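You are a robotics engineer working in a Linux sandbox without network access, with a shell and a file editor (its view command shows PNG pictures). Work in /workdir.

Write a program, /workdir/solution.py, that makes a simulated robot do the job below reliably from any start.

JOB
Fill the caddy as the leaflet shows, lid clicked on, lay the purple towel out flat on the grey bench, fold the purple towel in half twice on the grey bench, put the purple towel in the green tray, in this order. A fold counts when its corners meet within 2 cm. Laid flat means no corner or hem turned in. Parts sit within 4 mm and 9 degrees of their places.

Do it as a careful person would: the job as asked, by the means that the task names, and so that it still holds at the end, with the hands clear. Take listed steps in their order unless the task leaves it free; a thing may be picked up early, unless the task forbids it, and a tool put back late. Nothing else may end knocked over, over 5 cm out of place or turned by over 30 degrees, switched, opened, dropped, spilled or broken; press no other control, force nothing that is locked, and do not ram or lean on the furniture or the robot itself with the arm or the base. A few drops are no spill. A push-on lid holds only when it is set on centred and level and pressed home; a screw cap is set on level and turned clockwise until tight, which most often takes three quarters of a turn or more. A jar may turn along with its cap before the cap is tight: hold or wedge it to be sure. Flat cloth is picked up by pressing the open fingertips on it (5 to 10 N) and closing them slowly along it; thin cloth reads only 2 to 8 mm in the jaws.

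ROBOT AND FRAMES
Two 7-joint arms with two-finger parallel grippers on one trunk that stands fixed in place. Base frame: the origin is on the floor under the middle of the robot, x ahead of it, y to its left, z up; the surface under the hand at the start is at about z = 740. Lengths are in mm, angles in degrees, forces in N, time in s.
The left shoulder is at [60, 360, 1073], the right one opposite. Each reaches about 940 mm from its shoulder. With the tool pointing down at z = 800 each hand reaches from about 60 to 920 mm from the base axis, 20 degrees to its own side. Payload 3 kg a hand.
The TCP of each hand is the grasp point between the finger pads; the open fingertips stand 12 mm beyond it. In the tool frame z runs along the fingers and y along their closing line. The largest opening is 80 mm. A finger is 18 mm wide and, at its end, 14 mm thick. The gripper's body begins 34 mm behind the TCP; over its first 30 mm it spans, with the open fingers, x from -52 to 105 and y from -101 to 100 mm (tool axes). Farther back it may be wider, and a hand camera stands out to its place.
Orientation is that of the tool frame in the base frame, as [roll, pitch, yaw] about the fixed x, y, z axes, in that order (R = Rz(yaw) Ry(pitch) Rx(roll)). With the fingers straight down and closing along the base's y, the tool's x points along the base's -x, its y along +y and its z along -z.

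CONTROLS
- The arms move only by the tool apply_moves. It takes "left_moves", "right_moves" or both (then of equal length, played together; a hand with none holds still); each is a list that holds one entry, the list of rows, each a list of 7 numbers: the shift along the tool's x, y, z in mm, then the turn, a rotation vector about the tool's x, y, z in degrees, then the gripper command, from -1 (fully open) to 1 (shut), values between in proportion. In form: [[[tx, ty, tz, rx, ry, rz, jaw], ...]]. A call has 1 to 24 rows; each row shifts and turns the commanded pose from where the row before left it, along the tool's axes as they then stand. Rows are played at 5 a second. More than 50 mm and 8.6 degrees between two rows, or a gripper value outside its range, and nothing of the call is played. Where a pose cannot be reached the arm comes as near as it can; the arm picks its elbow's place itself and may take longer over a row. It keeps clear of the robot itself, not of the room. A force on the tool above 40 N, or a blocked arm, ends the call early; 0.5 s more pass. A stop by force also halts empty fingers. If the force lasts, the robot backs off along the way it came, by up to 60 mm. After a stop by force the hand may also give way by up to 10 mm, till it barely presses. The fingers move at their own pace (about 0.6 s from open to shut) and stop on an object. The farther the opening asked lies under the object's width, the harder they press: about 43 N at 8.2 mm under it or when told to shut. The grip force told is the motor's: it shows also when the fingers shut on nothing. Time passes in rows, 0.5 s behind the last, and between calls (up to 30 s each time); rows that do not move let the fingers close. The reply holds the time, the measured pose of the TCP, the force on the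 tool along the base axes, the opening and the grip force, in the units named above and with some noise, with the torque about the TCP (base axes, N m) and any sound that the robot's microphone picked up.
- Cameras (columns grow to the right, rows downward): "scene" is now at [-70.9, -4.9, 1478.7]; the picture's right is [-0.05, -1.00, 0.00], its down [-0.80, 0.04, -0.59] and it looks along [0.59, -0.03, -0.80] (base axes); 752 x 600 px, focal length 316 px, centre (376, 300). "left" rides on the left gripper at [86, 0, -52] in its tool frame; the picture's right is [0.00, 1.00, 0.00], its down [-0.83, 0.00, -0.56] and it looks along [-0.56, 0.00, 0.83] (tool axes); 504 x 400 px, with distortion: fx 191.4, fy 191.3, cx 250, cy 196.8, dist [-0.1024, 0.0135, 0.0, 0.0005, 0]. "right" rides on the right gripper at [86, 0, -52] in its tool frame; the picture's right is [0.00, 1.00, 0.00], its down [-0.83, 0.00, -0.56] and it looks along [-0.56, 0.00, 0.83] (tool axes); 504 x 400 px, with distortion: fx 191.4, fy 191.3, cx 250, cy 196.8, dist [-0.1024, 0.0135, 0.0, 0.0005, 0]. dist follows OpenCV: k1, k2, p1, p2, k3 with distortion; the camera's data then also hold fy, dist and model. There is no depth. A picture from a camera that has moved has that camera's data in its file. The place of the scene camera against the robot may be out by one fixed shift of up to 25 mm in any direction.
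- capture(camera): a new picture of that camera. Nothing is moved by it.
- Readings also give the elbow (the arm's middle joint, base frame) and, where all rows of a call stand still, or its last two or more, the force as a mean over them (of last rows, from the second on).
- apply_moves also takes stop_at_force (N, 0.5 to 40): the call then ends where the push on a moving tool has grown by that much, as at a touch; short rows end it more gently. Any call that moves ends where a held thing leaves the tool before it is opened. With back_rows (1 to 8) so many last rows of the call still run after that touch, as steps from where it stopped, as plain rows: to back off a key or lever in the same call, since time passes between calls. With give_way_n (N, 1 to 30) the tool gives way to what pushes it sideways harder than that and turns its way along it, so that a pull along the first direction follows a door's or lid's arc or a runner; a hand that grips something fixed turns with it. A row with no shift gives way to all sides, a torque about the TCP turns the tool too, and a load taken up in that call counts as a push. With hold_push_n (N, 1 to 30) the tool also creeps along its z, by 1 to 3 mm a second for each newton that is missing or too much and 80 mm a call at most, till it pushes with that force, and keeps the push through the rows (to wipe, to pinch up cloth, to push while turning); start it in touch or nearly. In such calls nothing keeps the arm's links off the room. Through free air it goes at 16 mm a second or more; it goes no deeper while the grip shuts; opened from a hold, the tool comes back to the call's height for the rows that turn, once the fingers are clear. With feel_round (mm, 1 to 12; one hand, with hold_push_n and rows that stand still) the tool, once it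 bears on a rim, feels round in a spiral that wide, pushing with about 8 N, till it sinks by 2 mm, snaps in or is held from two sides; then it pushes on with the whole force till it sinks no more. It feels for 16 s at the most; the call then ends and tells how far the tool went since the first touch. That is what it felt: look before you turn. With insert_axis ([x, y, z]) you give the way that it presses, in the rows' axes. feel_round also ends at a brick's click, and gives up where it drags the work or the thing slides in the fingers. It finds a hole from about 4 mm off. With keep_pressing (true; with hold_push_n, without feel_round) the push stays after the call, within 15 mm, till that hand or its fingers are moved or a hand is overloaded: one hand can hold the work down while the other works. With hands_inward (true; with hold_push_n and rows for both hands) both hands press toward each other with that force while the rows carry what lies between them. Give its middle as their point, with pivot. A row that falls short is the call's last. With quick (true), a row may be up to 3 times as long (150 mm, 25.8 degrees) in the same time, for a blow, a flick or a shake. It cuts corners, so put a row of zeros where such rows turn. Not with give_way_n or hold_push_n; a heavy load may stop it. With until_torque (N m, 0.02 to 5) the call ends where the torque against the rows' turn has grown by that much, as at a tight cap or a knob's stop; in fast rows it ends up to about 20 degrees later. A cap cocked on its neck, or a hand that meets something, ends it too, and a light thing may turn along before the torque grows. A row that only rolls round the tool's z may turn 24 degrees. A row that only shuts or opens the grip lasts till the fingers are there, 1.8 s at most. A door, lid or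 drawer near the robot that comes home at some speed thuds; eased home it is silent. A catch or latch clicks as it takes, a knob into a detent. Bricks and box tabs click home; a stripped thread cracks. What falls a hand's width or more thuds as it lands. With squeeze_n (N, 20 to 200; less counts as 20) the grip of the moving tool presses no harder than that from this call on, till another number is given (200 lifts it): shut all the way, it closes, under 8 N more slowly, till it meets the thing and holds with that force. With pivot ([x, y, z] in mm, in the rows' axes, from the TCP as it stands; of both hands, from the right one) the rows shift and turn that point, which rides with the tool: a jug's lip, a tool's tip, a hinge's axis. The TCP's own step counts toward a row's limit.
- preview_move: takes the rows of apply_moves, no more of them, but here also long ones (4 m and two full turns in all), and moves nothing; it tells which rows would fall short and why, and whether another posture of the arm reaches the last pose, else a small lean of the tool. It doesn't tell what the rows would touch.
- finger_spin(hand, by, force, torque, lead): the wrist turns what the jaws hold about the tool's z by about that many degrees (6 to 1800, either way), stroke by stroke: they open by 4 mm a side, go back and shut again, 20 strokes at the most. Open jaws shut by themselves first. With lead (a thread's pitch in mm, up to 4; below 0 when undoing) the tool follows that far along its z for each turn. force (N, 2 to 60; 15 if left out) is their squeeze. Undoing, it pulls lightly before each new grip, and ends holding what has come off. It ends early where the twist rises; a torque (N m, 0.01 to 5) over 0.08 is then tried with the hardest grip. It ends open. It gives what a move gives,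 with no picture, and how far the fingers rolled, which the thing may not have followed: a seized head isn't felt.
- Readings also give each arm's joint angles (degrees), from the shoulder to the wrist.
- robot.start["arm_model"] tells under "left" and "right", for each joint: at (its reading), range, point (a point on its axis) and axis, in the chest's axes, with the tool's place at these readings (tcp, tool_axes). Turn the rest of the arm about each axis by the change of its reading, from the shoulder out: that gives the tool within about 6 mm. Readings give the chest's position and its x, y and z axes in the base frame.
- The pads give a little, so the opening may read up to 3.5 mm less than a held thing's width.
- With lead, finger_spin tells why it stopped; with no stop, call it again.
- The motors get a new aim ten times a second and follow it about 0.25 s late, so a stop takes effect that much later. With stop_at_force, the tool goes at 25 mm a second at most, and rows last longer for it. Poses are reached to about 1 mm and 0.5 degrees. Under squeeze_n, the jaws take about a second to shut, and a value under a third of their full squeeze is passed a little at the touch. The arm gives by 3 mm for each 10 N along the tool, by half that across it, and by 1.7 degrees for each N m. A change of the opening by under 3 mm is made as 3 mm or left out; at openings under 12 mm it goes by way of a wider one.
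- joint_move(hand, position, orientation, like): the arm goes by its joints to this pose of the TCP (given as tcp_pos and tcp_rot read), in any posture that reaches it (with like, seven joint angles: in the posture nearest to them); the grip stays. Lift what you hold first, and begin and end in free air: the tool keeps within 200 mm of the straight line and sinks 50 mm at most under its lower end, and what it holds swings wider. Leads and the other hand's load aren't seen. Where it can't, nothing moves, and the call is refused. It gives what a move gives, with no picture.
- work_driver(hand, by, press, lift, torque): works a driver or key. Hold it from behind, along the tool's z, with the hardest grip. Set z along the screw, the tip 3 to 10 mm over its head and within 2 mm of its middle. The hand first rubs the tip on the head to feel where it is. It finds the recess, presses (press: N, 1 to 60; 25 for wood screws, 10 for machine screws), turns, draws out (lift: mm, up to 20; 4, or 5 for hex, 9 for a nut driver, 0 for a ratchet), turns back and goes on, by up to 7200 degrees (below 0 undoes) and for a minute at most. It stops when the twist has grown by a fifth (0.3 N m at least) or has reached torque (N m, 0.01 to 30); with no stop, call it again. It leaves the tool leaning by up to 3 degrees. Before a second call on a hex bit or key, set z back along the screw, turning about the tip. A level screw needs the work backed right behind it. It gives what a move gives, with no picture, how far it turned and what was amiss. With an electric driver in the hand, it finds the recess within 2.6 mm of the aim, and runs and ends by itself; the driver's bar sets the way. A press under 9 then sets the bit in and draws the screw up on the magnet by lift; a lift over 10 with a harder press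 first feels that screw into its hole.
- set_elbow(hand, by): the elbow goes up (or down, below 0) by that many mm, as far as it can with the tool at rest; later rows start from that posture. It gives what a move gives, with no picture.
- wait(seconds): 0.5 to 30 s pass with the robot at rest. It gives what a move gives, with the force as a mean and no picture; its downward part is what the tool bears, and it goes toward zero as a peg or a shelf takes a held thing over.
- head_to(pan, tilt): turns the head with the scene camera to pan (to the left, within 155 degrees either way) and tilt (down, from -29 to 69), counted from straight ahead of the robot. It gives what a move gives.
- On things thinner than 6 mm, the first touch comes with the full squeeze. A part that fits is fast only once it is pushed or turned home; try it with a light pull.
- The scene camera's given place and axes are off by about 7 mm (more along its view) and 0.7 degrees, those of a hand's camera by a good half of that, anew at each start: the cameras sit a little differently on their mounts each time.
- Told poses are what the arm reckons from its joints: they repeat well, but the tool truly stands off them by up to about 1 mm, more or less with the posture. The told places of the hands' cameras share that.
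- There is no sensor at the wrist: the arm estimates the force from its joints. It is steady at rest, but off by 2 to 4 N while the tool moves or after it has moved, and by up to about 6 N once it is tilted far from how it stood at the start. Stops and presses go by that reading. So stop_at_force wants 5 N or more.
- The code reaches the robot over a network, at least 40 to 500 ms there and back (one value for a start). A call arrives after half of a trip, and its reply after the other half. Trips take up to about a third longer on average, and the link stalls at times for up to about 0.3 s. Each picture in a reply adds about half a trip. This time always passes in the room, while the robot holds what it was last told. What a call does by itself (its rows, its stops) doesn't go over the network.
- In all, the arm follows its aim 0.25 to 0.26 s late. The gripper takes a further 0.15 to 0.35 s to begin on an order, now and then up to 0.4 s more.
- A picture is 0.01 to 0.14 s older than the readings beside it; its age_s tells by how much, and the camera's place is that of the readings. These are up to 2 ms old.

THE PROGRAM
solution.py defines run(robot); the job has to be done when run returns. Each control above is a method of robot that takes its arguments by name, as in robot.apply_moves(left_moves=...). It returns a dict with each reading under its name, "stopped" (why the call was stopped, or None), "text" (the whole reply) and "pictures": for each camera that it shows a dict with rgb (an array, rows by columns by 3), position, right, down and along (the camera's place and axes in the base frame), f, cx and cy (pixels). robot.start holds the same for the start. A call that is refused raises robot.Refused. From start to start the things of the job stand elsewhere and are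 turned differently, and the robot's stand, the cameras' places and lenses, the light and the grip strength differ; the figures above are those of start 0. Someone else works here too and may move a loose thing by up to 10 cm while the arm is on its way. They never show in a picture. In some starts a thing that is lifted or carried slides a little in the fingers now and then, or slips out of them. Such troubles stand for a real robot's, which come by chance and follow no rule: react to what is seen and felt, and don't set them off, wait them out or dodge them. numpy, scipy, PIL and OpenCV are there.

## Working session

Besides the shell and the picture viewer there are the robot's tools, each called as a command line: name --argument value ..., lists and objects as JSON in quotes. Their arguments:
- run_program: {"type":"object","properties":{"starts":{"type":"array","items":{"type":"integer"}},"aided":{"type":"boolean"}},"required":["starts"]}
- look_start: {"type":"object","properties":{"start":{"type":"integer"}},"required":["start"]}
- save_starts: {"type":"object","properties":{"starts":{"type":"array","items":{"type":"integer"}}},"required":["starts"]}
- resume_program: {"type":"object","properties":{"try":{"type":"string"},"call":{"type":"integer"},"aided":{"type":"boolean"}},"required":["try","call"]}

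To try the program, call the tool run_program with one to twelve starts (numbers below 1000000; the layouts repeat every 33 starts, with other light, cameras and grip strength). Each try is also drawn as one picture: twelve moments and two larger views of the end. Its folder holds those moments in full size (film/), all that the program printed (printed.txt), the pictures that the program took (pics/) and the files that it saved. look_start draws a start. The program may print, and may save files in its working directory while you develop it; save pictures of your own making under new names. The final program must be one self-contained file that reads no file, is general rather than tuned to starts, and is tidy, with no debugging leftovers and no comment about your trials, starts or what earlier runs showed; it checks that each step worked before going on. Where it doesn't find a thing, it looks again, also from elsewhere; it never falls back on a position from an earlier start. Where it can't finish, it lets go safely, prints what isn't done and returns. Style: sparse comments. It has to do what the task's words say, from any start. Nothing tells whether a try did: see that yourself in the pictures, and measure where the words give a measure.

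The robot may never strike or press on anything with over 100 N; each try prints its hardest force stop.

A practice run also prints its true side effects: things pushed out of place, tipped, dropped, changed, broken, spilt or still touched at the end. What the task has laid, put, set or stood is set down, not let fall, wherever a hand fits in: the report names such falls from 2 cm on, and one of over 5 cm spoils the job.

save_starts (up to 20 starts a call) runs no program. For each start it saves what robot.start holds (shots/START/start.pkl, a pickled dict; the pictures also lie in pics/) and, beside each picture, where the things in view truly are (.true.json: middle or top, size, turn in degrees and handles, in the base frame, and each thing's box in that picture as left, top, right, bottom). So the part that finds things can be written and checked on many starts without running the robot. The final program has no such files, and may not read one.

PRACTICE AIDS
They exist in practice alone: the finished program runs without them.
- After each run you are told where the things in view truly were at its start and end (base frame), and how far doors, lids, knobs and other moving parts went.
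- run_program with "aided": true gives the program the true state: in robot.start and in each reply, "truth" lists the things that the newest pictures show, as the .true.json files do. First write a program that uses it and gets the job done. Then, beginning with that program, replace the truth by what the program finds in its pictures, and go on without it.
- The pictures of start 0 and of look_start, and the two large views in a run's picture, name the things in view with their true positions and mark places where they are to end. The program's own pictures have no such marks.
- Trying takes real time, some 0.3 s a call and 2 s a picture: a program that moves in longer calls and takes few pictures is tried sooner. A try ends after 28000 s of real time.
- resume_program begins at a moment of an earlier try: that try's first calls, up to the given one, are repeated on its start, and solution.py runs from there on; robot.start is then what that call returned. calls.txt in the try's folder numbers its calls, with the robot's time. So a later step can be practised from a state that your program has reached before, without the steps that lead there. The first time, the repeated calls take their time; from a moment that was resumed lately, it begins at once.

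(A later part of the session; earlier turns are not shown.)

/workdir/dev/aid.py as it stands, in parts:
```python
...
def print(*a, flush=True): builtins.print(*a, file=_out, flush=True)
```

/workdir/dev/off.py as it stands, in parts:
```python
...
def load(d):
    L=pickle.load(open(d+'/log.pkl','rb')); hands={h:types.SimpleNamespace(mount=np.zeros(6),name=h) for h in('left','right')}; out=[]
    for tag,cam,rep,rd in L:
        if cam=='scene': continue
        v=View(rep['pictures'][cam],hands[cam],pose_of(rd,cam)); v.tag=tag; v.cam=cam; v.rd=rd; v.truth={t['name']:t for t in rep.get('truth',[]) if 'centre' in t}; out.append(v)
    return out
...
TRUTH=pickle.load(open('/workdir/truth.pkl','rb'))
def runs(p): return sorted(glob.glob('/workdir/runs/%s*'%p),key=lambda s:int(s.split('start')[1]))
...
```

```bash
cd /workdir && cat dev/tw.py dev/e4.py dev/off.py dev/show.py dev/mont.py
```

```text
def tw(rig, name, cam='scene'):
    tag(name)
    t = truth(rig.call('capture', camera=cam), 'purple towel')
    if t is None and cam == 'scene': return tw(rig, name, 'left')
    print('TOWEL', name, '#%d' % rig.n, t and (np.array(t['own_corners']).astype(int).tolist(), t['lies_open'], t['top_z']))
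    return t
def own(t): return np.array(t['own_corners'])
def to(hand, goal, inward=0):
    q = hand.chain.posture(goal, inward)
    if q is None: print('no posture'); hand.move(goal)
    else: hand.swing(goal, q)
def close_on(rig, hands, force=7, n=12, pre=4, drift=None):
    ways = {}
    for h in hands:
        o = h.opening
        os_ = [o] * pre + list(np.linspace(o, 0, n + 1)[1:]) + [0, 0]
        d = np.zeros(3) if drift is None else drift[h]
        ways[h] = [(h.aim.shifted(h.aim.R[:, 0] * 0.1 * (i % 2) + d * (o - x) / o), x) for i, x in enumerate(os_)]
    r = rig.move(ways, hold_push_n=force)
    if r['stopped']: rig.move({h: [(h.aim, 0)] * 2 for h in hands})
def look(rig, name, c, z=950, yaw=0):
    L = rig.left
    cam = np.array(c[:2]) + 0
    L.move(Pose(vec(cam + 55 * toward(yaw), z), down(yaw, 20)))
    t = tw(rig, name, 'left')
    v = View(LOG[-1][2]['pictures']['left'], L, L.pose)
    t['edge'] = v.on_level(outline(blobs(v.coloured(268, 22, 0.17), 200)[0]), 752)
    return t
def result(name, t, u, v):
    c = own(t)[:, :2]
    d = max(norm(a - b) for a in c for b in c)
    print('RESULT', name, np.round((c - c.mean(0)) @ np.array([u, v]).T).astype(int).tolist(), 'spread %.0f' % d, t['lies_open'], t['top_z'])
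def flatten(rig, spread=False):
    L, R = rig.left, rig.right
    c = own(tw(rig, 'start'))[:, :2]
    e = unit(c[3] - c[2]); n = -across(e)
    pr, pl = c[2] + 20 * e + 25 * n, c[3] - 20 * e + 25 * n
    a = heading(e)
    gr, gl = Pose(vec(pr, 759), down(a)), Pose(vec(pl, 759), down(a - 180))
    rig.move({R: [gr.at_height(950)], L: [gl.at_height(950)]})
    rig.move({R: [(gr, 40)], L: [(gl, 40)]})
    close_on(rig, [R, L])
    mid = c.mean(0)[1] + 20
    def both(x, z, o=0): return (Pose([x, mid - 116, z], down(90)), o), (Pose([x, mid + 116, z], down(-90)), o)
    def run(pts, **kw):
        w = [both(*p) for p in pts]
        rig.move({R: [s[0] for s in w], L: [s[1] for s in w]}, **kw)
    rig.move({R: [gr.at_height(820)], L: [gl.at_height(820)]}, mm=25)
    run([(450, 1075), (640, 1075)], mm=32)
    run([(600, 1035), (540, 990), (450, 895), (350, 790), (318, 760)], mm=22)
    if spread:
        run([(318, 757), (318, 757, 15), (318, 757, 30), (318, 757, 45), (318, 757, 55), (318, 757, 55), (318, 820, 55), (380, 920, 55)], mm=35)
    else:
        run([(318, 760, 40), (318, 760, 40), (318, 820, 40), (380, 920, 40)], mm=35)
    return own(tw(rig, 'flat'))[:, :2]
def fold1(rig, c, roll=0, bias=0):
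    L, R = rig.left, rig.right
    u = unit(c[0] + c[1] - c[2] - c[3]); v = across(u); a = heading(v)
    pr, pl = (c[1] + c[2]) / 2 + 26 * v + bias * u, (c[0] + c[3]) / 2 - 26 * v + bias * u
    def run(pts, **kw):
        rig.move({h: [(Pose(vec(p + f * u, z), turn(vec(-v * r, 0)) @ down(y)), o) for f, z, r, o in pts] for h, p, y in ((R, pr, a), (L, pl, a - 180))}, **kw)
    run([(0, 850, 0, 50), (0, 759, 0, 50)])
    close_on(rig, [R, L])
    tw(rig, 'pinched1')
    run([(0, 800, 0, 0), (50, 928, 0, 0), (90, 928, 0, 0)], mm=28)
    tw(rig, 'hang1')
    run([(50, 885, roll / 2, 0), (0, 845, roll, 0), (-70, 785, roll, 0), (-100, 764, roll, 0)], mm=20)
    run([(-100, 766, roll, 30), (-100, 766, roll, 30), (-115, 820, 0, 30), (-20, 930, 0, 30)], mm=35)
    R.move(Pose([430, pr[1] - 150, 1000], down(45)))
    return look(rig, 'fold1', c.mean(0) - 30 * u), u, v

def transfer(rig, t, w, kind, u, v, tray):
    """w points from the corners to the second spine"""
    L = rig.left; n = across(w); e = t['edge']
    mid = ((e @ n).max() + (e @ n).min()) / 2
    front = (e @ w)[np.abs(e @ n - mid) < 12].max()
    p = w * front + n * mid
    if kind == 'corner':
        w2 = unit(w * 137 - u * 160); p = e[np.argmax(e @ w2)]; w = w2; n = across(w)
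    yaw = heading(n); yaw = wrap(yaw + 20, 180) - 20
    def P(f, z, r=0, o=0, p=p, w=w, yaw=yaw): return (Pose(vec(p + f * w, z), turn(vec(across(w) * r, 0)) @ down(yaw)), o)
    if kind in ('roll', 'corner'):
        r, o = 30, 60
        L.move(P(0, 860, r, o), P(-8, 800, r, o), P(-10, 774, r, o))
        L.move(P(-13, 772, r, 45), P(-13, 769, r - 3, 30), P(-11, 766, r - 6, 15), P(-9, 764, r - 8, 0), P(-9, 764, r - 8, 0), P(-9, 764, r - 8, 0)); r = 22; f0 = -9
    elif kind == 'roll2':
        r, o = 15, 70
        L.move(P(-22, 860, r, o), P(-22, 768, r, o))
        close_on(rig, [L], force=6, n=14); f0 = -22
    else:
        r, o = 0, 70
        L.move(P(-25, 860, r, o), P(-25, 772, r, o))
        close_on(rig, [L], force=8, n=14); f0 = -25
    t = tw(rig, 'regrasp', 'left'); result('regrasp', t, u, v); print('GAP', L.gap)
    top = 960 if kind == 'corner' else 910
    L.move(P(f0, 800, r), P(f0 - 30, 850, r), P(f0 - 60, top, r), P(f0 - 60, top + 20, r), mm=25)
    tw(rig, 'hang3')
    c = np.array(tray['centre'][:2]); a = tray['yaw']
    a = min([a + 90 * k for k in range(-4, 5)], key=lambda x: abs(wrap(x - heading(w if kind != 'corner' else unit(w * 137 + across(w) * 160)))))
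    turnby = wrap(a - heading(w if kind != 'corner' else unit(w * 137 + across(w) * 160)))
    w3 = toward(heading(w) + turnby); half = 100 if kind == 'corner' else 65
    def Q(f, z, r=0, o=0): return P(f + half, z, r, o, c, w3, yaw + turnby)
    k = 1.4 if kind == 'corner' else 1
    L.move(Q(-140 * k, top + 20, r), Q(-135 * k, top - 5, r))
    L.move(Q(-105 * k, top - 45 * k, r), Q(-65 * k, top - 80 * k, r), Q(-20, 797, r), Q(0, 778, r), mm=18)
    L.move(Q(0, 779, r, 45), Q(0, 779, r, 45), Q(15, 840, r / 2, 45), Q(0, 930, 0, 45), mm=30)
    t = look(rig, 'tray', c); result('tray', t, toward(heading(u) + turnby), toward(heading(v) + turnby))
def run(robot):
    rig = Rig(robot); L, R = rig.left, rig.right
    u, v = np.array([1., 0]), np.array([0., 1]); a = 0
    try:
        p = L.pose.p[:2]; L.opening = 0
        def P(f, z, r=0, o=0): return (Pose(vec(p + f * v, z), turn(vec(u * r, 0)) @ down(a)), o)
        f1 = 203 - 30 - 28
        L.move(P(0, 790), P(35, 835), P(f1 / 2 + 10, 850, 10), P(f1 - 25, 825, 20), P(f1, 790, 25), mm=20)
        tw(rig, 'down2', 'left')
        L.move(P(f1, 790, 25, 40), P(f1, 790, 25, 40), P(f1 + 5, 840, 10, 40), P(f1, 900, 0, 40), mm=25)
        where = np.array([410., 110])
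        t = look(rig, 'fold2', where); result('fold2', t, u, v)
        for i, (force, back, by) in enumerate([(2, 25, 15), (4, 25, 15)]):
            c = own(t)[:, :2]
            q = c[2] - 25 * u - back * v
            def P(f, z): return (Pose(vec(q + f * v, z), down(0)), 0)
            L.move(P(0, 830), P(0, 778))
            L.move(*[L.aim.shifted([0.1 * (i % 2), 0, 0]) for i in range(10)], hold_push_n=force)
            g = L.aim
            L.move(g.shifted(vec(by * v, 0)), mm=2.5, hold_push_n=force)
            result('pressed', tw(rig, 'pressed%d' % i, 'left'), u, v)
            L.move(L.aim.at_height(830))
            t = look(rig, 'pulled%d' % i, where); result('pulled', t, u, v)
    finally:
        save_log()
"""offline helpers"""
import glob,pickle,types,sys
src=''.join(open(f).read() for f in sorted(glob.glob('/workdir/src/*.py')))
open('/tmp/allsrc.py','w').write(src); sys.path.insert(0,'/tmp')
from allsrc import *
def pose_of(rd,h): return Pose(rd[h+'_tcp_pos'],Rotation.from_euler('xyz',rd[h+'_tcp_rot'],degrees=True).as_matrix())
def load(d):
    L=pickle.load(open(d+'/log.pkl','rb')); hands={h:types.SimpleNamespace(mount=np.zeros(6),name=h) for h in('left','right')}; out=[]
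    for tag,cam,rep,rd in L:
        if cam=='scene': continue
        v=View(rep['pictures'][cam],hands[cam],pose_of(rd,cam)); v.tag=tag; v.cam=cam; v.rd=rd; v.truth={t['name']:t for t in rep.get('truth',[]) if 'centre' in t}; out.append(v)
    return out
def start_views(s):
    st=pickle.load(open('/workdir/shots/%d/start.pkl'%s,'rb'))
    return [View(st['pictures'][h],types.SimpleNamespace(mount=np.zeros(6),name=h),pose_of(st,h)) for h in('left','right')]
TRUTH=pickle.load(open('/workdir/truth.pkl','rb'))
def runs(p): return sorted(glob.glob('/workdir/runs/%s*'%p),key=lambda s:int(s.split('start')[1]))
def bgr(v): return np.clip(v.rgb[...,::-1],0,255).astype(np.uint8).copy()
def tile(ims,cols,sc=1,name='/workdir/pics/a.png'):
    h=max(i.shape[0] for i in ims); w=max(i.shape[1] for i in ims)
    ims=[cv2.copyMakeBorder(i,0,h-i.shape[0],0,w-i.shape[1],0) for i in ims]
    while len(ims)%cols: ims.append(ims[0]*0)
    im=np.vstack([np.hstack(ims[i:i+cols]) for i in range(0,len(ims),cols)])
    cv2.imwrite(name,cv2.resize(im,None,fx=sc,fy=sc,interpolation=cv2.INTER_AREA if sc<1 else cv2.INTER_CUBIC))
np.set_printoptions(precision=1,suppress=True,linewidth=200)
from cam import project
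import sys,glob,pickle,cv2,numpy as np,re
pref,tags=sys.argv[1],sys.argv[2].split(',')
sc=float(sys.argv[3]) if len(sys.argv)>3 else .6
rows=[]
for d in sorted(glob.glob('runs/%s*'%pref),key=lambda s:int(s.split('start')[1])):
    try: L=pickle.load(open(d+'/log.pkl','rb'))
    except Exception: continue
    row=[]
    for t in tags:
        e=[x for x in L if x[0]==t]
        if not e: row.append(np.zeros((400,504,3),np.uint8)); continue
        e=e[-1]; im=e[2]['pictures'][e[1]]['rgb'][...,::-1].copy()
        if e[1]=='scene':
            tt=[x for x in e[2].get('truth',[]) if x['name']=='purple towel']
            if tt:
                cx,cy=map(float,project(e[2]['pictures']['scene'],tt[0]['centre']))
                im=cv2.getRectSubPix(im,(189,150),(cx,cy))
            im=cv2.resize(im,(504,400),interpolation=cv2.INTER_CUBIC)
        cv2.putText(im,d.split('start')[1]+' '+t,(5,390),0,.9,(0,255,255),2); row.append(im)
    if any(r.any() for r in row): rows.append(np.vstack(row))
cv2.imwrite('pics/a.png',cv2.resize(np.hstack(rows),None,fx=sc,fy=sc,interpolation=cv2.INTER_AREA))
import sys,cv2,numpy as np
out,scale,cols=sys.argv[1],float(sys.argv[2]),int(sys.argv[3])
ims=[]
for f in sys.argv[4:]:
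    im=cv2.imread(f)
    im=cv2.resize(im,None,fx=scale,fy=scale,interpolation=cv2.INTER_CUBIC if scale>1 else cv2.INTER_AREA)
    cv2.putText(im,f.split('/')[-1][:-4],(5,im.shape[0]-8),0,0.5,(0,255,255),1)
    ims.append(im)
h=max(i.shape[0] for i in ims); w=max(i.shape[1] for i in ims)
ims=[cv2.copyMakeBorder(i,0,h-i.shape[0],0,w-i.shape[1],0) for i in ims]
while len(ims)%cols: ims.append(ims[0]*0)
cv2.imwrite(out,np.vstack([np.hstack(ims[i:i+cols]) for i in range(0,len(ims),cols)]))
```

View /workdir/start0/pics/000_scene.png

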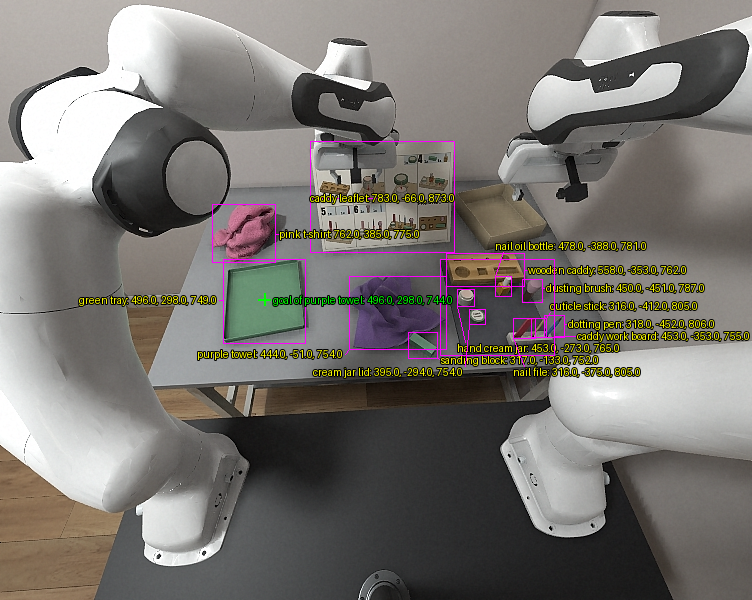

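View /workdir/start0/pics/000_right.png

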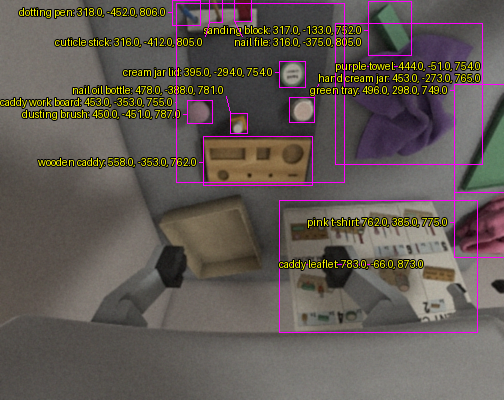

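```bash
cd /workdir && ls shots/0 shots/0/pics && python3 -c "
import json
for t in json.load(open('shots/0/pics/000_right.true.json')) if isinstance(json.load(open('shots/0/pics/000_right.true.json')),list) else json.load(open('shots/0/pics/000_right.true.json')).get('things'): print(t)
"; nproc; free -g; cat tab.py; cat dev/e1.py dev/t5.py
```

```text
shots/0:
pics
start.pkl

shots/0/pics:
000_left.json
000_left.png
000_left.true.json
000_right.json
000_right.png
000_right.true.json
000_scene.json
000_scene.png
000_scene.true.json
{'name': 'hand cream jar', 'centre': [453.0, -273.0, 765.0], 'size': [40.0, 40.0, 35.0], 'yaw': -90.0, 'tilt': 0, 'foot_top_z': [748.0, 783.0], 'box': [289, 97, 314, 122]}
{'name': 'nail oil bottle', 'centre': [478.0, -388.0, 781.0], 'size': [25.0, 25.0, 66.0], 'yaw': 14.0, 'tilt': 0, 'foot_top_z': [748.0, 814.0], 'box': [230, 113, 247, 133]}
{'name': 'sanding block', 'centre': [317.0, -133.0, 752.0], 'size': [70.0, 24.0, 24.0], 'yaw': -132.0, 'tilt': 0, 'foot_top_z': [740.0, 764.0], 'box': [368, 1, 411, 55]}
{'name': 'nail file', 'centre': [316.0, -375.0, 805.0], 'size': [18.0, 4.0, 110.0], 'yaw': -90.0, 'tilt': 2, 'foot_top_z': [750.0, 860.0], 'box': [234, -6, 251, 21]}
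{'name': 'cuticle stick', 'centre': [316.0, -412.0, 805.0], 'size': [5.0, 5.0, 110.0], 'yaw': -90.0, 'tilt': 3, 'foot_top_z': [750.0, 860.0], 'box': [209, -5, 222, 22]}
{'name': 'dotting pen', 'centre': [318.0, -452.0, 806.0], 'size': [8.0, 8.0, 111.0], 'yaw': -90.0, 'tilt': 0, 'foot_top_z': [750.0, 861.0], 'box': [172, 0, 200, 25]}
{'name': 'dusting brush', 'centre': [450.0, -451.0, 787.0], 'size': [34.0, 34.0, 78.0], 'yaw': -55.0, 'tilt': 0, 'foot_top_z': [748.0, 826.0], 'box': [187, 100, 212, 123]}
{'name': 'cream jar lid', 'centre': [395.0, -294.0, 754.0], 'size': [42.0, 42.0, 12.0], 'yaw': -84.0, 'tilt': 0, 'foot_top_z': [748.0, 760.0], 'box': [279, 61, 305, 87]}
{'name': 'purple towel', 'centre': [444.0, -51.0, 754.0], 'corners': [[326.0, 45.0, 743.0], [391.0, -208.0, 750.0], [557.0, -128.0, 746.0], [489.0, 53.0, 757.0]], 'top_z': 782.0, 'own_corners': [[460.0, -40.0, 743.0], [557.0, -128.0, 746.0], [391.0, -208.0, 750.0], [326.0, 45.0, 743.0]], 'lies_open': 0.46, 'box': [335, 23, 482, 164]}
{'name': 'grey bench', 'top': [648.0, -48.0, 740.0], 'size': [1190.0, 790.0], 'yaw': -90.0}
{'name': 'green tray', 'top': [496.0, 298.0, 744.0], 'size': [204.0, 244.0], 'yaw': -81.0}
{'name': 'caddy leaflet', 'centre': [783.0, -66.0, 873.0], 'size': [420.0, 193.0, 265.0], 'yaw': -87.0, 'tilt': 0, 'foot_top_z': [740.0, 1005.0], 'box': [279, 200, 477, 332]}
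{'name': 'wooden caddy', 'centre': [558.0, -353.0, 762.0], 'size': [210.0, 100.0, 28.0], 'yaw': -90.0, 'tilt': 0, 'foot_top_z': [748.0, 776.0], 'box': [203, 136, 312, 185]}
{'name': 'caddy work board', 'centre': [453.0, -353.0, 755.0], 'size': [240.0, 330.0, 30.0], 'yaw': -90.0, 'tilt': 0, 'foot_top_z': [740.0, 770.0], 'box': [176, 3, 344, 182]}
{'name': 'green tray', 'centre': [496.0, 298.0, 749.0], 'size': [210.0, 250.0, 18.0], 'yaw': -81.0, 'tilt': 0, 'foot_top_z': [740.0, 758.0], 'box': [454, 84, 515, 192]}
{'name': 'pink t-shirt', 'centre': [762.0, 385.0, 775.0], 'corners': [[647.0, 415.0, 743.0], [813.0, 299.0, 800.0], [859.0, 383.0, 771.0], [751.0, 509.0, 743.0]], 'top_z': 843.0, 'own_corners': [[786.0, 325.0, 741.0], [739.0, 376.0, 741.0], [772.0, 493.0, 741.0], [801.0, 410.0, 741.0]], 'lies_open': 0.17, 'neck': [784.0, 401.0, 817.0], 'box': [454, 192, 515, 257]}
2
               total        used        free      shared  buff/cache   available
Mem:               3           0           3           0           0           3
Swap:              0           0           0
import json,pickle,numpy as np
T={}
for s in range(33):
    T[s]={}
    for c in ('scene','left','right'):
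        for t in json.load(open(f'shots/{s}/pics/000_{c}.true.json'))['things']:
            T[s].setdefault(t['name']+('_top' if 'top' in t else ''),t)
pickle.dump(T,open('truth.pkl','wb'))
def f(s,n):
    t=T[s].get(n)
    if not t: return ' '*15
    c=t.get('centre',t.get('top'))
    return '%4d,%4d,%4d '%(c[0],c[1],t.get('yaw',0))
for group in (['wooden caddy','caddy work board','hand cream jar','cream jar lid','nail oil bottle','dusting brush','sanding block','cuticle stick'],['grey bench_top','purple towel','green tray','caddy leaflet','pink t-shirt']):
    print('   ',''.join(n[:14].ljust(15) for n in group))
    for s in range(33):
        print('%2d'%s,''.join(f(s,n) for n in group), T[s]['grey bench_top']['top'][2] if 'purple towel' in group else '')
print(set(k for s in T for k in T[s]))
for n in T[0]:
    print(n,set(tuple(T[s][n].get('size',())) for s in T if n in T[s]))
def run(robot):
    rig = Rig(robot); L, R = rig.left, rig.right
    things = {t['name']: t for t in robot.start['truth']}
    tag('look')
    g = Pose([500, -330, 1000], down(0))
    R.swing(g, R.chain.posture(g, 0)); print(R.joints, R.chain.posture(g, 0))
    r = rig.call('capture', camera='right')
    by = truth(r, 'wooden caddy')['centre'][1]
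    g = Pose([400, by, 960], down(0))
    R.move(g); rig.call('capture', camera='right')
    for x, y, z, yaw, pitch in [(590, 0, 900, 0, 0), (558, 20, 900, 80, 0), (558, -20, 900, -70, 0), (560, 0, 900, 0, 20)]:
        g = Pose([x, by + y, z], down(yaw, pitch))
        R.swing(g, R.chain.posture(g, 0)); print(R.joints, R.reading('elbow'))
        rig.call('capture', camera='right')
    tag('body')
    g = Pose([480, -200, 950], down(0)); R.swing(g, R.chain.posture(g, 0))
    g = Pose([480, 30, 990], down(-90, -50))
    q = L.chain.posture(g, 0); print(q)
    if q is None: L.move(g)
    else: L.swing(g, q)
    rig.call('capture', camera='left')
    R.move((Pose([480, -200, 950], down(90)), 30)); rig.call('capture', camera='left')
    R.move((Pose([480, -200, 950], down(90)), 80)); rig.call('capture', camera='left')
    save_log()
def run(robot):
    b = Bot(robot)
    c = b.tw('start')[:, :2]
    u = unit(c[0]+c[1]-c[2]-c[3]); v = np.array([-u[1], u[0]])
    pr, pl = (c[1]+c[2])/2+28*v, (c[0]+c[3])/2-28*v
    Rr, Rl = down(-80), down(-90)
    Rr = down(-88)
    b.path('above', {R_: [([*pr, 900], Rr, 50), ([*pr, 759], Rr)], L: [([*pl, 900], Rl, 50), ([*pl, 759], Rl)]})
    b.pinch2([R_, L], force=7)
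    c = b.tw('pinched')[:, :2]
    if min(b.last['left_finger_gap'], b.last['right_finger_gap']) < 1: return
    way = [(0, 800), (50, 925), (90, 925)]
    b.path('up', {R_: [([*(pr+u*f), z], Rr) for f, z in way], L: [([*(pl+u*f), z], Rl) for f, z in way]}, step=25)
    b.tw('hang'); b.snap('left')
    way = [(50, 885), (0, 845), (-70, 780), (-100, 764)]
    b.path('lay', {R_: [([*(pr+u*f), z], Rr) for f, z in way], L: [([*(pl+u*f), z], Rl) for f, z in way]}, step=18)
    b.tw('down'); b.snap('left')
    qr, ql = pr-100*u, pl-100*u
    b.path('off', {R_: [([*qr, 766], Rr, 30), ([*(qr-5*u), 820], Rr), ([500, -260, 950], down(0))],
                   L: [([*ql, 766], Rl, 30), ([*(ql-5*u), 820], Rl), ([450, 100, 950], down(0))]}, step=30)
    c = b.tw('off')[:, :2]; b.snap('left')
    p = c.mean(0) - 62*u
    R2 = down(np.degrees(np.arctan2(u[1], u[0])))
    b.path('above2', {L: [([*p, 850], R2, 80), ([*p, 763], R2)]})
    b.pinch2([L], force=8, n=17)
    c = b.tw('pinched')[:, :2]; b.snap('left')
    way = [(0, 800), (-20, 895), (-50, 895)]
    b.path('up', {L: [([*(p+v*f), z], R2) for f, z in way]}, step=25)
    b.tw('hang'); b.snap('left')
    way = [(-20, 862), (20, 830), (70, 785), (90, 772)]
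    b.path('lay', {L: [([*(p+v*f), z], R2) for f, z in way]}, step=18)
    b.tw('down'); b.snap('left')
    q = p+90*v
    b.path('off', {L: [([*q, 774], R2, 50), ([*(q+10*v), 830], R2), ([430, 50, 900], R2)]}, step=30)
    b.tw('off'); b.snap('left')
    b.save()
```

```bash
cd /workdir && ls pics runs/004_start1 runs/004_start1/pics runs/003_start1 runs/003_start1/pics; cat runs/004_start1/printed.txt | head -50
```

```text
pics:
a.png
b.png
l1.png
m0.png
m1.png
m2.png
m3.png
m4.png
m5.png

runs/003_start1:
calls.txt
film
film.png
pics
printed.txt
solution.py

runs/003_start1/pics:
000_left.json
000_left.png
000_right.json
000_right.png
000_scene.json
000_scene.png
002_right.json
002_right.png
003_left.json
003_left.png

runs/004_start1:
calls.txt
film
film.png
log.pkl
pics
printed.txt
solution.py

runs/004_start1/pics:
000_left.json
000_left.png
000_right.json
000_right.png
000_scene.json
000_scene.png
002_right.json
002_right.png
003_left.json
003_left.png
005_right.json
005_right.png
007_right.json
007_right.png
010_right.json
010_right.png
012_right.json
012_right.png
014_right.json
014_right.png
017_right.json
017_right.png
019_right.json
019_right.png
020_left.json
020_left.png
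/workdir/runs/004_start1 ['.link', 'solution.py', 'printed.txt', 'pics'] 2
>> apply_moves {} real 2.0 pics [] 
 t: 1.2
left_tcp_pos: [449.2, 199.6, 1049.9]
left_tcp_rot: [-179.8, 0.1, -180.0]
left_wrist_force: [0.6, 0.7, 0.1]
left_wrist_torque: [0.01, 0.02, -0.13]
left_finger_gap: 79.9
left_grasp_force: 0.0
left_joint angles: [20.8, -20.7, 1.4, 143.9, 0.8, 56.6, 21.7]
left_elbow: [27.1, 369.9, 1398.1]
right_tcp_pos: [499.5, -253.8, 1000.4]
right_tcp_rot: [-179.9, -0.2, -179.9]
right_wrist_force: [1.0, 0.3, -0.8]
right_wrist_torque: [-0.07, 0.15, 0.07]
right_finger_gap: 79.9
right_grasp_force: 0.0
right_joint angles: [4.9, -10.9, 8.7, 142.0, 2.1, 49.0, 11.9]
right_elbow: [79.0, -345.9, 1398.9]
left joints allow a turn about the tool's z of: [280.0, -100.0]
right joints allow a turn about the tool's z of: [110.0, -220.0]
chest position: [-0.0, -0.0, 1073.1]
chest axes: [[1.0, 0.0, 0.0001], [0.0, 1.0, 0.0001], [-0.0001, -0.0001, 1.0]]
>> capture {'camera': 'right'} real 1.2 pics ['right'] 
 taken
>> capture {'camera': 'left'} real 1.1 pics ['left'] 
 taken
>> apply_moves {} real 2.4 pics [] 
 t: 3.1
left_tcp_pos: [450.0, 199.8, 1050.1]
left_tcp_rot: [-179.9, 0.0, -180.0]
left_wrist_force: [-2.4, 1.8, -1.0]
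left_wrist_torque: [-0.06, -0.33, -0.11]
left_finger_gap: 79.9
left_grasp_force: 0.2
left_joint angles: [20.8, -20.5, 1.5, 143.6, 0.7, 56.9, 21.8]
left_elbow: [28.0, 370.0, 1398.0]
right_tcp_pos: [560.8, -252.7, 899.7]
right_tcp_rot: [179.8, 0.0, -179.9]
right_wrist_force: [-0.5, 0.1, -0.4]
right_wrist_torque: [-0.14, -0.13, 0.08]
right_finger_gap: 79.9
right_grasp_force: 0.1
right_joint angles: [4.0, 9.6, 8.0, 135.0, -2.0, 35.5, 13.4]
right_elbow: [191.8, -339.1, 1370.9]
right joints allow a turn about the tool's z of: [110.0, -230.0]
chest position: [0.2, 0.1, 1073.1]
chest axes: [[1.0, 0.0001, 0.0], [-0.0001, 1.0, 0.0], [0.0, 0.0, 1.0]]
>> apply_moves {} real 1.7 pics [] 
 t: 4.2
```

```bash
cd /workdir && python3 dev/mont.py pics/a.png 1 3 runs/004_start1/pics/0{02,05,07,10,12,14,17,19}_right.png runs/004_start1/pics/020_left.png
```

```text
(no output)
```

View /workdir/pics/a.png

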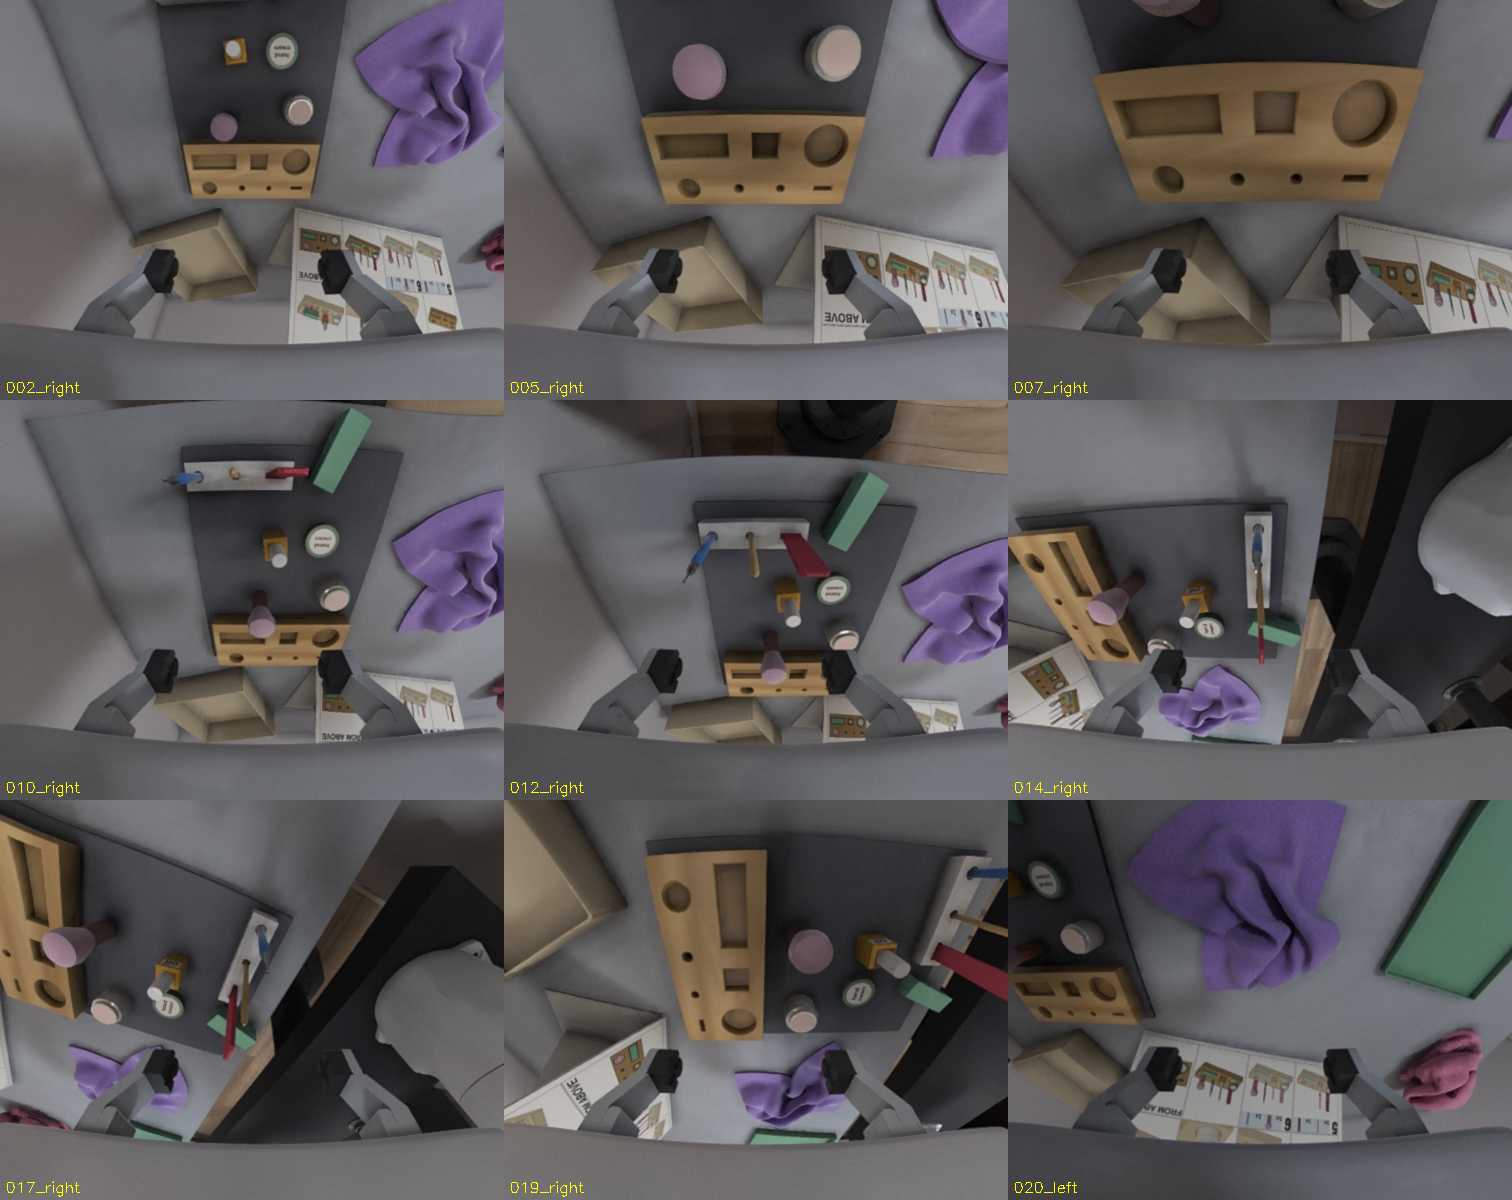

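View /workdir/pics/l1.png

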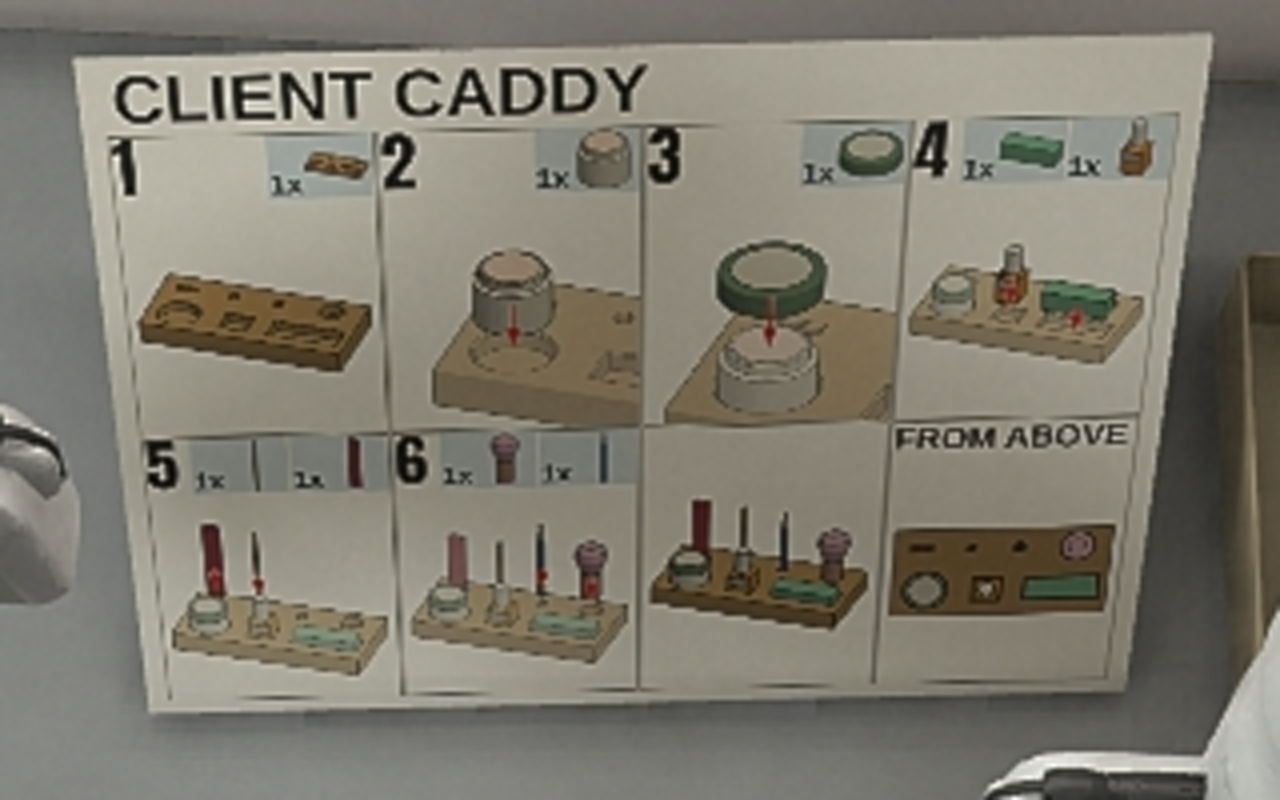

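```bash
cd /workdir && python3 - <<'E'
import cv2,numpy as np
def crop(f,x0,y0,w,h,s):
    im=cv2.imread('runs/004_start1/pics/'+f+'.png')[y0:y0+h,x0:x0+w]
    return cv2.resize(np.clip(im*1.4,0,255).astype(np.uint8),None,fx=s,fy=s,interpolation=cv2.INTER_CUBIC)
a=crop('007_right',75,50,350,160,4)
b=np.hstack([crop('017_right',30,100,175,140,4),crop('019_right',270,110,175,140,4)])
cv2.imwrite('pics/a.png',np.vstack([a,b]))
E
```

```text
(no output)
```

View /workdir/pics/a.png

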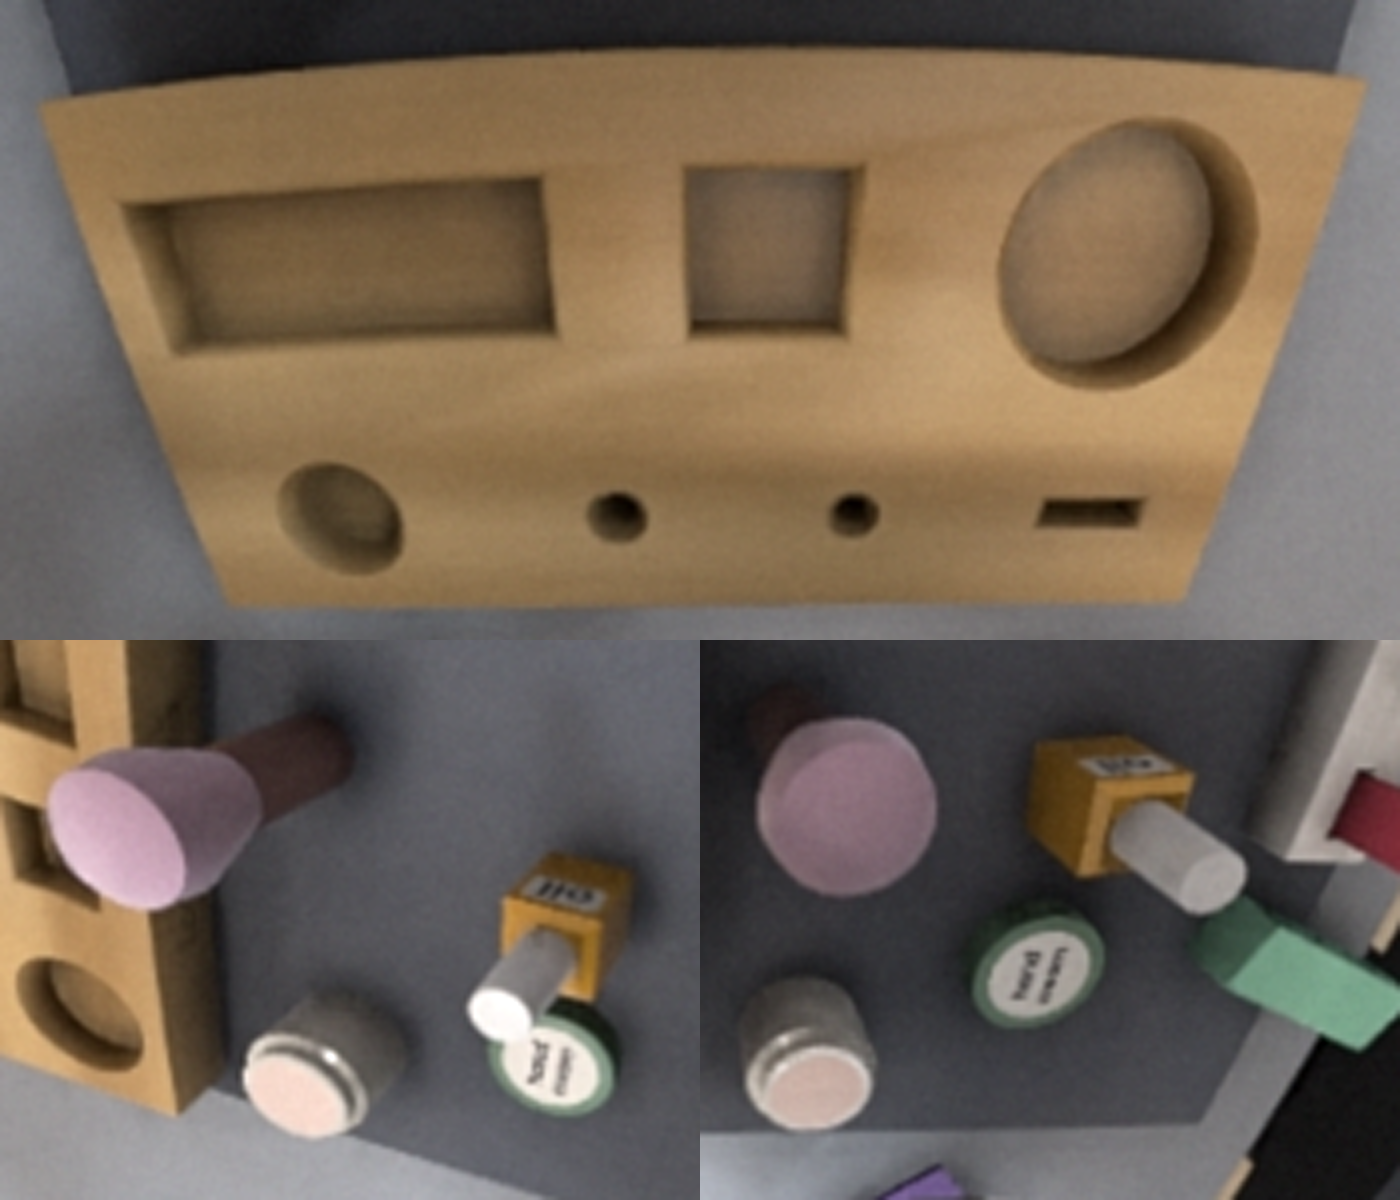

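```bash
cd /workdir/dev && python3 - <<'E'
from off import *
for s in range(33):
    T=TRUTH[s]; by=T['wooden caddy']['centre'][1]; bx=T['wooden caddy']['centre'][0]
    print('%2d'%s,int(bx),int(by),T['wooden caddy']['yaw'],' | '.join('%4d %4d %4d'%(T[n]['centre'][0]-bx,T[n]['centre'][1]-by,T[n]['yaw']) if n in T else '-' for n in ['hand cream jar','cream jar lid','nail oil bottle','dusting brush','sanding block','nail file']), T['sanding block']['centre'][2],T['sanding block']['tilt'])
for d in runs('011'):
    V=load(d); print(d,[(v.tag,v.cam,v.tool.p) for v in V])
import pickle
L=pickle.load(open('/workdir/runs/004_start1/log.pkl','rb')); print(type(L),len(L), [type(x) for x in L[0]])
E
```

```text
 0 558 -353 -90.0 -105   80  -90 | -163   59  -84 |  -80  -35   14 | -108  -98  -55 | -241  220 -132 | -242  -22  -90 752.0 0
 1 558 -253 -90.0  -98   67 -140 | -170   40  -90 | -168  -19    7 |  -84  -34  163 | -262   39  -22 | -242  -22  -90 760.0 0
 2 558 -253 -90.0 -105   80  -90 | -170   40  -90 |  -91  -80   31 | -159  -25  -48 | -246   34  -17 | -242  -22  -90 760.0 0
 3 558 -353 -90.0 -234   28   42 | -170   40  -90 |  -94  -25   76 |  -88   27    6 | -281  158 -120 | -242  -22  -90 752.0 0
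 4 558 -253 -90.0 -105   80  -90 | -170   40  -90 | -114   21  -46 |  -98  -78   59 | -245  113  -54 | -242  -22  -90 760.0 0
 5 558 -253 -90.0 -105   80  -90 | -175   75 -103 |  -83   19  158 | -116 -104   81 | -122 -254  179 | -242  -22  -90 752.0 0
 6 558 -253 -90.0 -105   80  -90 | -170   40  -90 | -194  -25  -79 | -202  -74  -89 | -239  149 -133 | -242  -22  -90 756.0 7
 7 558 -253 -90.0 -105   80  -90 | -170   40  -90 | -209  -58  174 | -125  -70  -90 | -269  112   14 | -242  -22  -90 760.0 0
 8 558 -253 -90.0 -109   70  -24 | -170   40  -90 | -199  -28   81 |  -86  -74  -81 | -247  129  -39 | -242  -22  -90 758.0 12
 9 558 -353 -90.0 -105   80  -90 | -170   40  -90 | -193  -36   89 | -144  -73  -76 | -262  135  -74 | -242  -22  -90 758.0 9
10 558 -253 -90.0 -105   80  -90 | -170   40  -90 |  -81    2   44 | -155  -50  -35 | -266   74   28 | -242  -22  -90 760.0 0
11 608 -303 -90.0 -105   80  -90 | -170   40  -90 | -183  -13  -20 | -103  -87   16 | -264  114  -34 | -242  -22  -90 760.0 0
12 558 -253 -90.0  -88   91   -5 | -160   75  -32 |  -82   25  -25 |  -82  -56    9 | -241  182  -92 | -242  -22  -90 752.0 0
13 558 -253 -90.0 -105   80  -90 | -185   83   -9 | -185  -34   59 | -158  -91   45 | -231 -180 -169 | -242  -22  -90 752.0 0
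14 558 -253 -90.0 -105   80  -90 | -170   40  -90 | -105    5  -90 | -186  -63  140 | -259  104  136 | -242  -22  -90 760.0 0Traceback (most recent call last):
  File "<stdin>", line 4, in <module>
KeyError: 'sanding block'
```

```bash
cd /workdir/dev && python3 - <<'E'
from off import *
for s in range(15,33):
    T=TRUTH[s]; by=T['wooden caddy']['centre'][1]; bx=T['wooden caddy']['centre'][0]
    B=T.get('sanding block')
    print('%2d'%s,int(bx),int(by),T['wooden caddy']['yaw'],' | '.join('%4d %4d %4d'%(T[n]['centre'][0]-bx,T[n]['centre'][1]-by,T[n]['yaw']) if n in T else '-' for n in ['hand cream jar','cream jar lid','nail oil bottle','dusting brush','sanding block','nail file']), B and (B['centre'][2],B['tilt']))
for d in runs('011'):
    V=load(d); print(d,[(v.tag,v.cam,v.tool.p) for v in V])
import pickle
L=pickle.load(open('/workdir/runs/004_start1/log.pkl','rb')); print(type(L),len(L), [type(x) for x in L[0]])
E
```

```text
15 558 -303 -90.0 -105   80  -90 | -170   40  -90 | -101  -37 -106 | -193  -17  162 | - | -242  -22  -90 None
16 558 -253 -90.0 -105   80  -90 | -170   40  -90 |  -94   28   92 | -164  -25 -144 | -254   76  -81 | -242  -22  -90 (760.0, 0)
17 558 -253 -90.0 -105   80  -90 | -181   54  147 | -205  -47  117 | -151  -38   65 | -261   72  110 | -242  -22  -90 (760.0, 0)
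18 558 -253 -90.0 -105   80  -90 | -170   40  -90 | -206  -54   85 | -134  -42   85 | -269   98  116 | -242  -22  -90 (760.0, 0)
19 558 -353 -90.0 -100   42 -134 | -169   69  151 | -181  -28  129 |  -98  -83   50 | -295   79  101 | -242  -22  -90 (752.0, 90)
20 558 -253 -90.0 -169   99   94 |  -94   64   72 | -149   34  161 | -163  -33 -137 | -257   80 -134 | -242  -22  -90 (760.0, 0)
21 558 -253 -90.0  -95   41  120 | -170   40  -90 |  -94  -16  121 | -189  -25 -166 | -261  132   65 | -242  -22  -90 (758.0, 10)
22 558 -353 -90.0  -86   97    8 | -170   40  -90 | -170  -12   92 | -114  -34  -36 | -294  -67   88 | -242  -22  -90 (752.0, 90)
23 558 -253 -90.0 -105   97  109 | -170   40  -90 | -206  -30  174 | -110 -100 -171 | -249  159 -173 | -242  -22  -90 (752.0, 0)
24 558 -253 -90.0 -105   80  -90 | -223   88   11 | -129   -6   20 | -152  -61   42 | -230 -226   10 | -242  -22  -90 (752.0, 0)
25 558 -253 -90.0 -105   80  -90 | -170   40  -90 | -129  -10  -64 |  -82   -1   91 | -261  179   99 | -242  -22  -90 (752.0, 0)
26 558 -253 -90.0 -105   80  -90 | -170   40  -90 | -121  -20  162 | -155  -78   47 | -280  103  -46 | -242  -22  -90 (758.0, 11)
27 558 -353 -90.0 -140   94  179 | -170   40  -90 | -105    5  -90 | -191  -48   69 | -235   68  -90 | -242  -22  -90 (760.0, 0)
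28 558 -253 -90.0 -105   80  -90 | -170   40  -90 | -197  -31 -100 | -174  -81    5 | -248   21 -170 | -242  -22  -90 (760.0, 0)
29 558 -303 -90.0  -91   91  164 | -170   40  -90 |  -80  -52  103 | -138  -44   30 | -259   53  -40 | -242  -22  -90 (760.0, 0)
30 558 -353 -90.0 -105   80  -90 | -170   40  -90 |  -83    7   -3 | -156  -37  138 | -256  103   22 | -242  -22  -90 (760.0, 0)
31 558 -253 -90.0 -103   37  139 | -170   40  -90 |  -87  -23    4 | -199  -94 -156 | -299 -115   76 | -242  -22  -90 (752.0, 90)
32 558 -403 -90.0 -105   61  -22 | -170   40  -90 | -170  -53   19 |  -91  -85 -110 | -259   37  -42 | -242  -22  -90 (760.0, 0)
/workdir/runs/011_start0 [('look', 'right', array([ 500.3, -330. , 1000.6])), ('look', 'right', array([ 399.4, -353.1,  959.4])), ('look', 'right', array([ 590.4, -352.6,  900.2])), ('look', 'right', array([ 557.8, -333.1,  900.3])), ('look', 'right', array([ 557.7, -372.8,  899.7])), ('look', 'right', array([ 559.6, -353. ,  900.2])), ('body', 'left', array([479.9,  30.2, 989.6])), ('body', 'left', array([480.1,  30.1, 989.8])), ('body', 'left', array([480. ,  30.1, 989.8]))]
/workdir/runs/011_start2 [('look', 'right', array([ 500.1, -329.7, 1000.5])), ('look', 'right', array([ 399.9, -253. ,  960.1])), ('look', 'right', array([ 590.4, -253. ,  900.2])), ('look', 'right', array([ 557.7, -233.5,  899.8])), ('look', 'right', array([ 558. , -272.6,  900.1])), ('look', 'right', array([ 560.3, -253. ,  900. ])), ('body', 'left', array([480.1,  30. , 990.2])), ('body', 'left', array([480. ,  30. , 990.1])), ('body', 'left', array([480. ,  30. , 990.1]))]
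/workdir/runs/011_start3 [('look', 'right', array([ 500.1, -329.7, 1000.2])), ('look', 'right', array([ 399.7, -353.2,  959.4])), ('look', 'right', array([ 590. , -352.9,  900.1])), ('look', 'right', array([ 557.9, -333.1,  900. ])), ('look', 'right', array([ 557.8, -373.2,  900.1])), ('look', 'right', array([ 560.5, -353.2,  900.1])), ('body', 'left', array([479.7,  29.9, 990.1])), ('body', 'left', array([479.8,  30.2, 990.1])), ('body', 'left', array([479.8,  30.2, 990.1]))]
/workdir/runs/011_start4 [('look', 'right', array([ 500.9, -330.2, 1000. ])), ('look', 'right', array([ 399.8, -253.1,  959.6])), ('look', 'right', array([ 590.6, -252.3,  900.1])), ('look', 'right', array([ 558.5, -232.7,  900.2])), ('look', 'right', array([ 557.7, -273.2,  900.4])), ('look', 'right', array([ 560.1, -253.2,  899.4])), ('body', 'left', array([479.9,  29.9, 989.9])), ('body', 'left', array([479.9,  30.1, 990. ])), ('body', 'left', array([479.9,  30. , 990. ]))]
<class 'list'> 10 [<class 'str'>, <class 'str'>, <class 'dict'>, <class 'dict'>]
```

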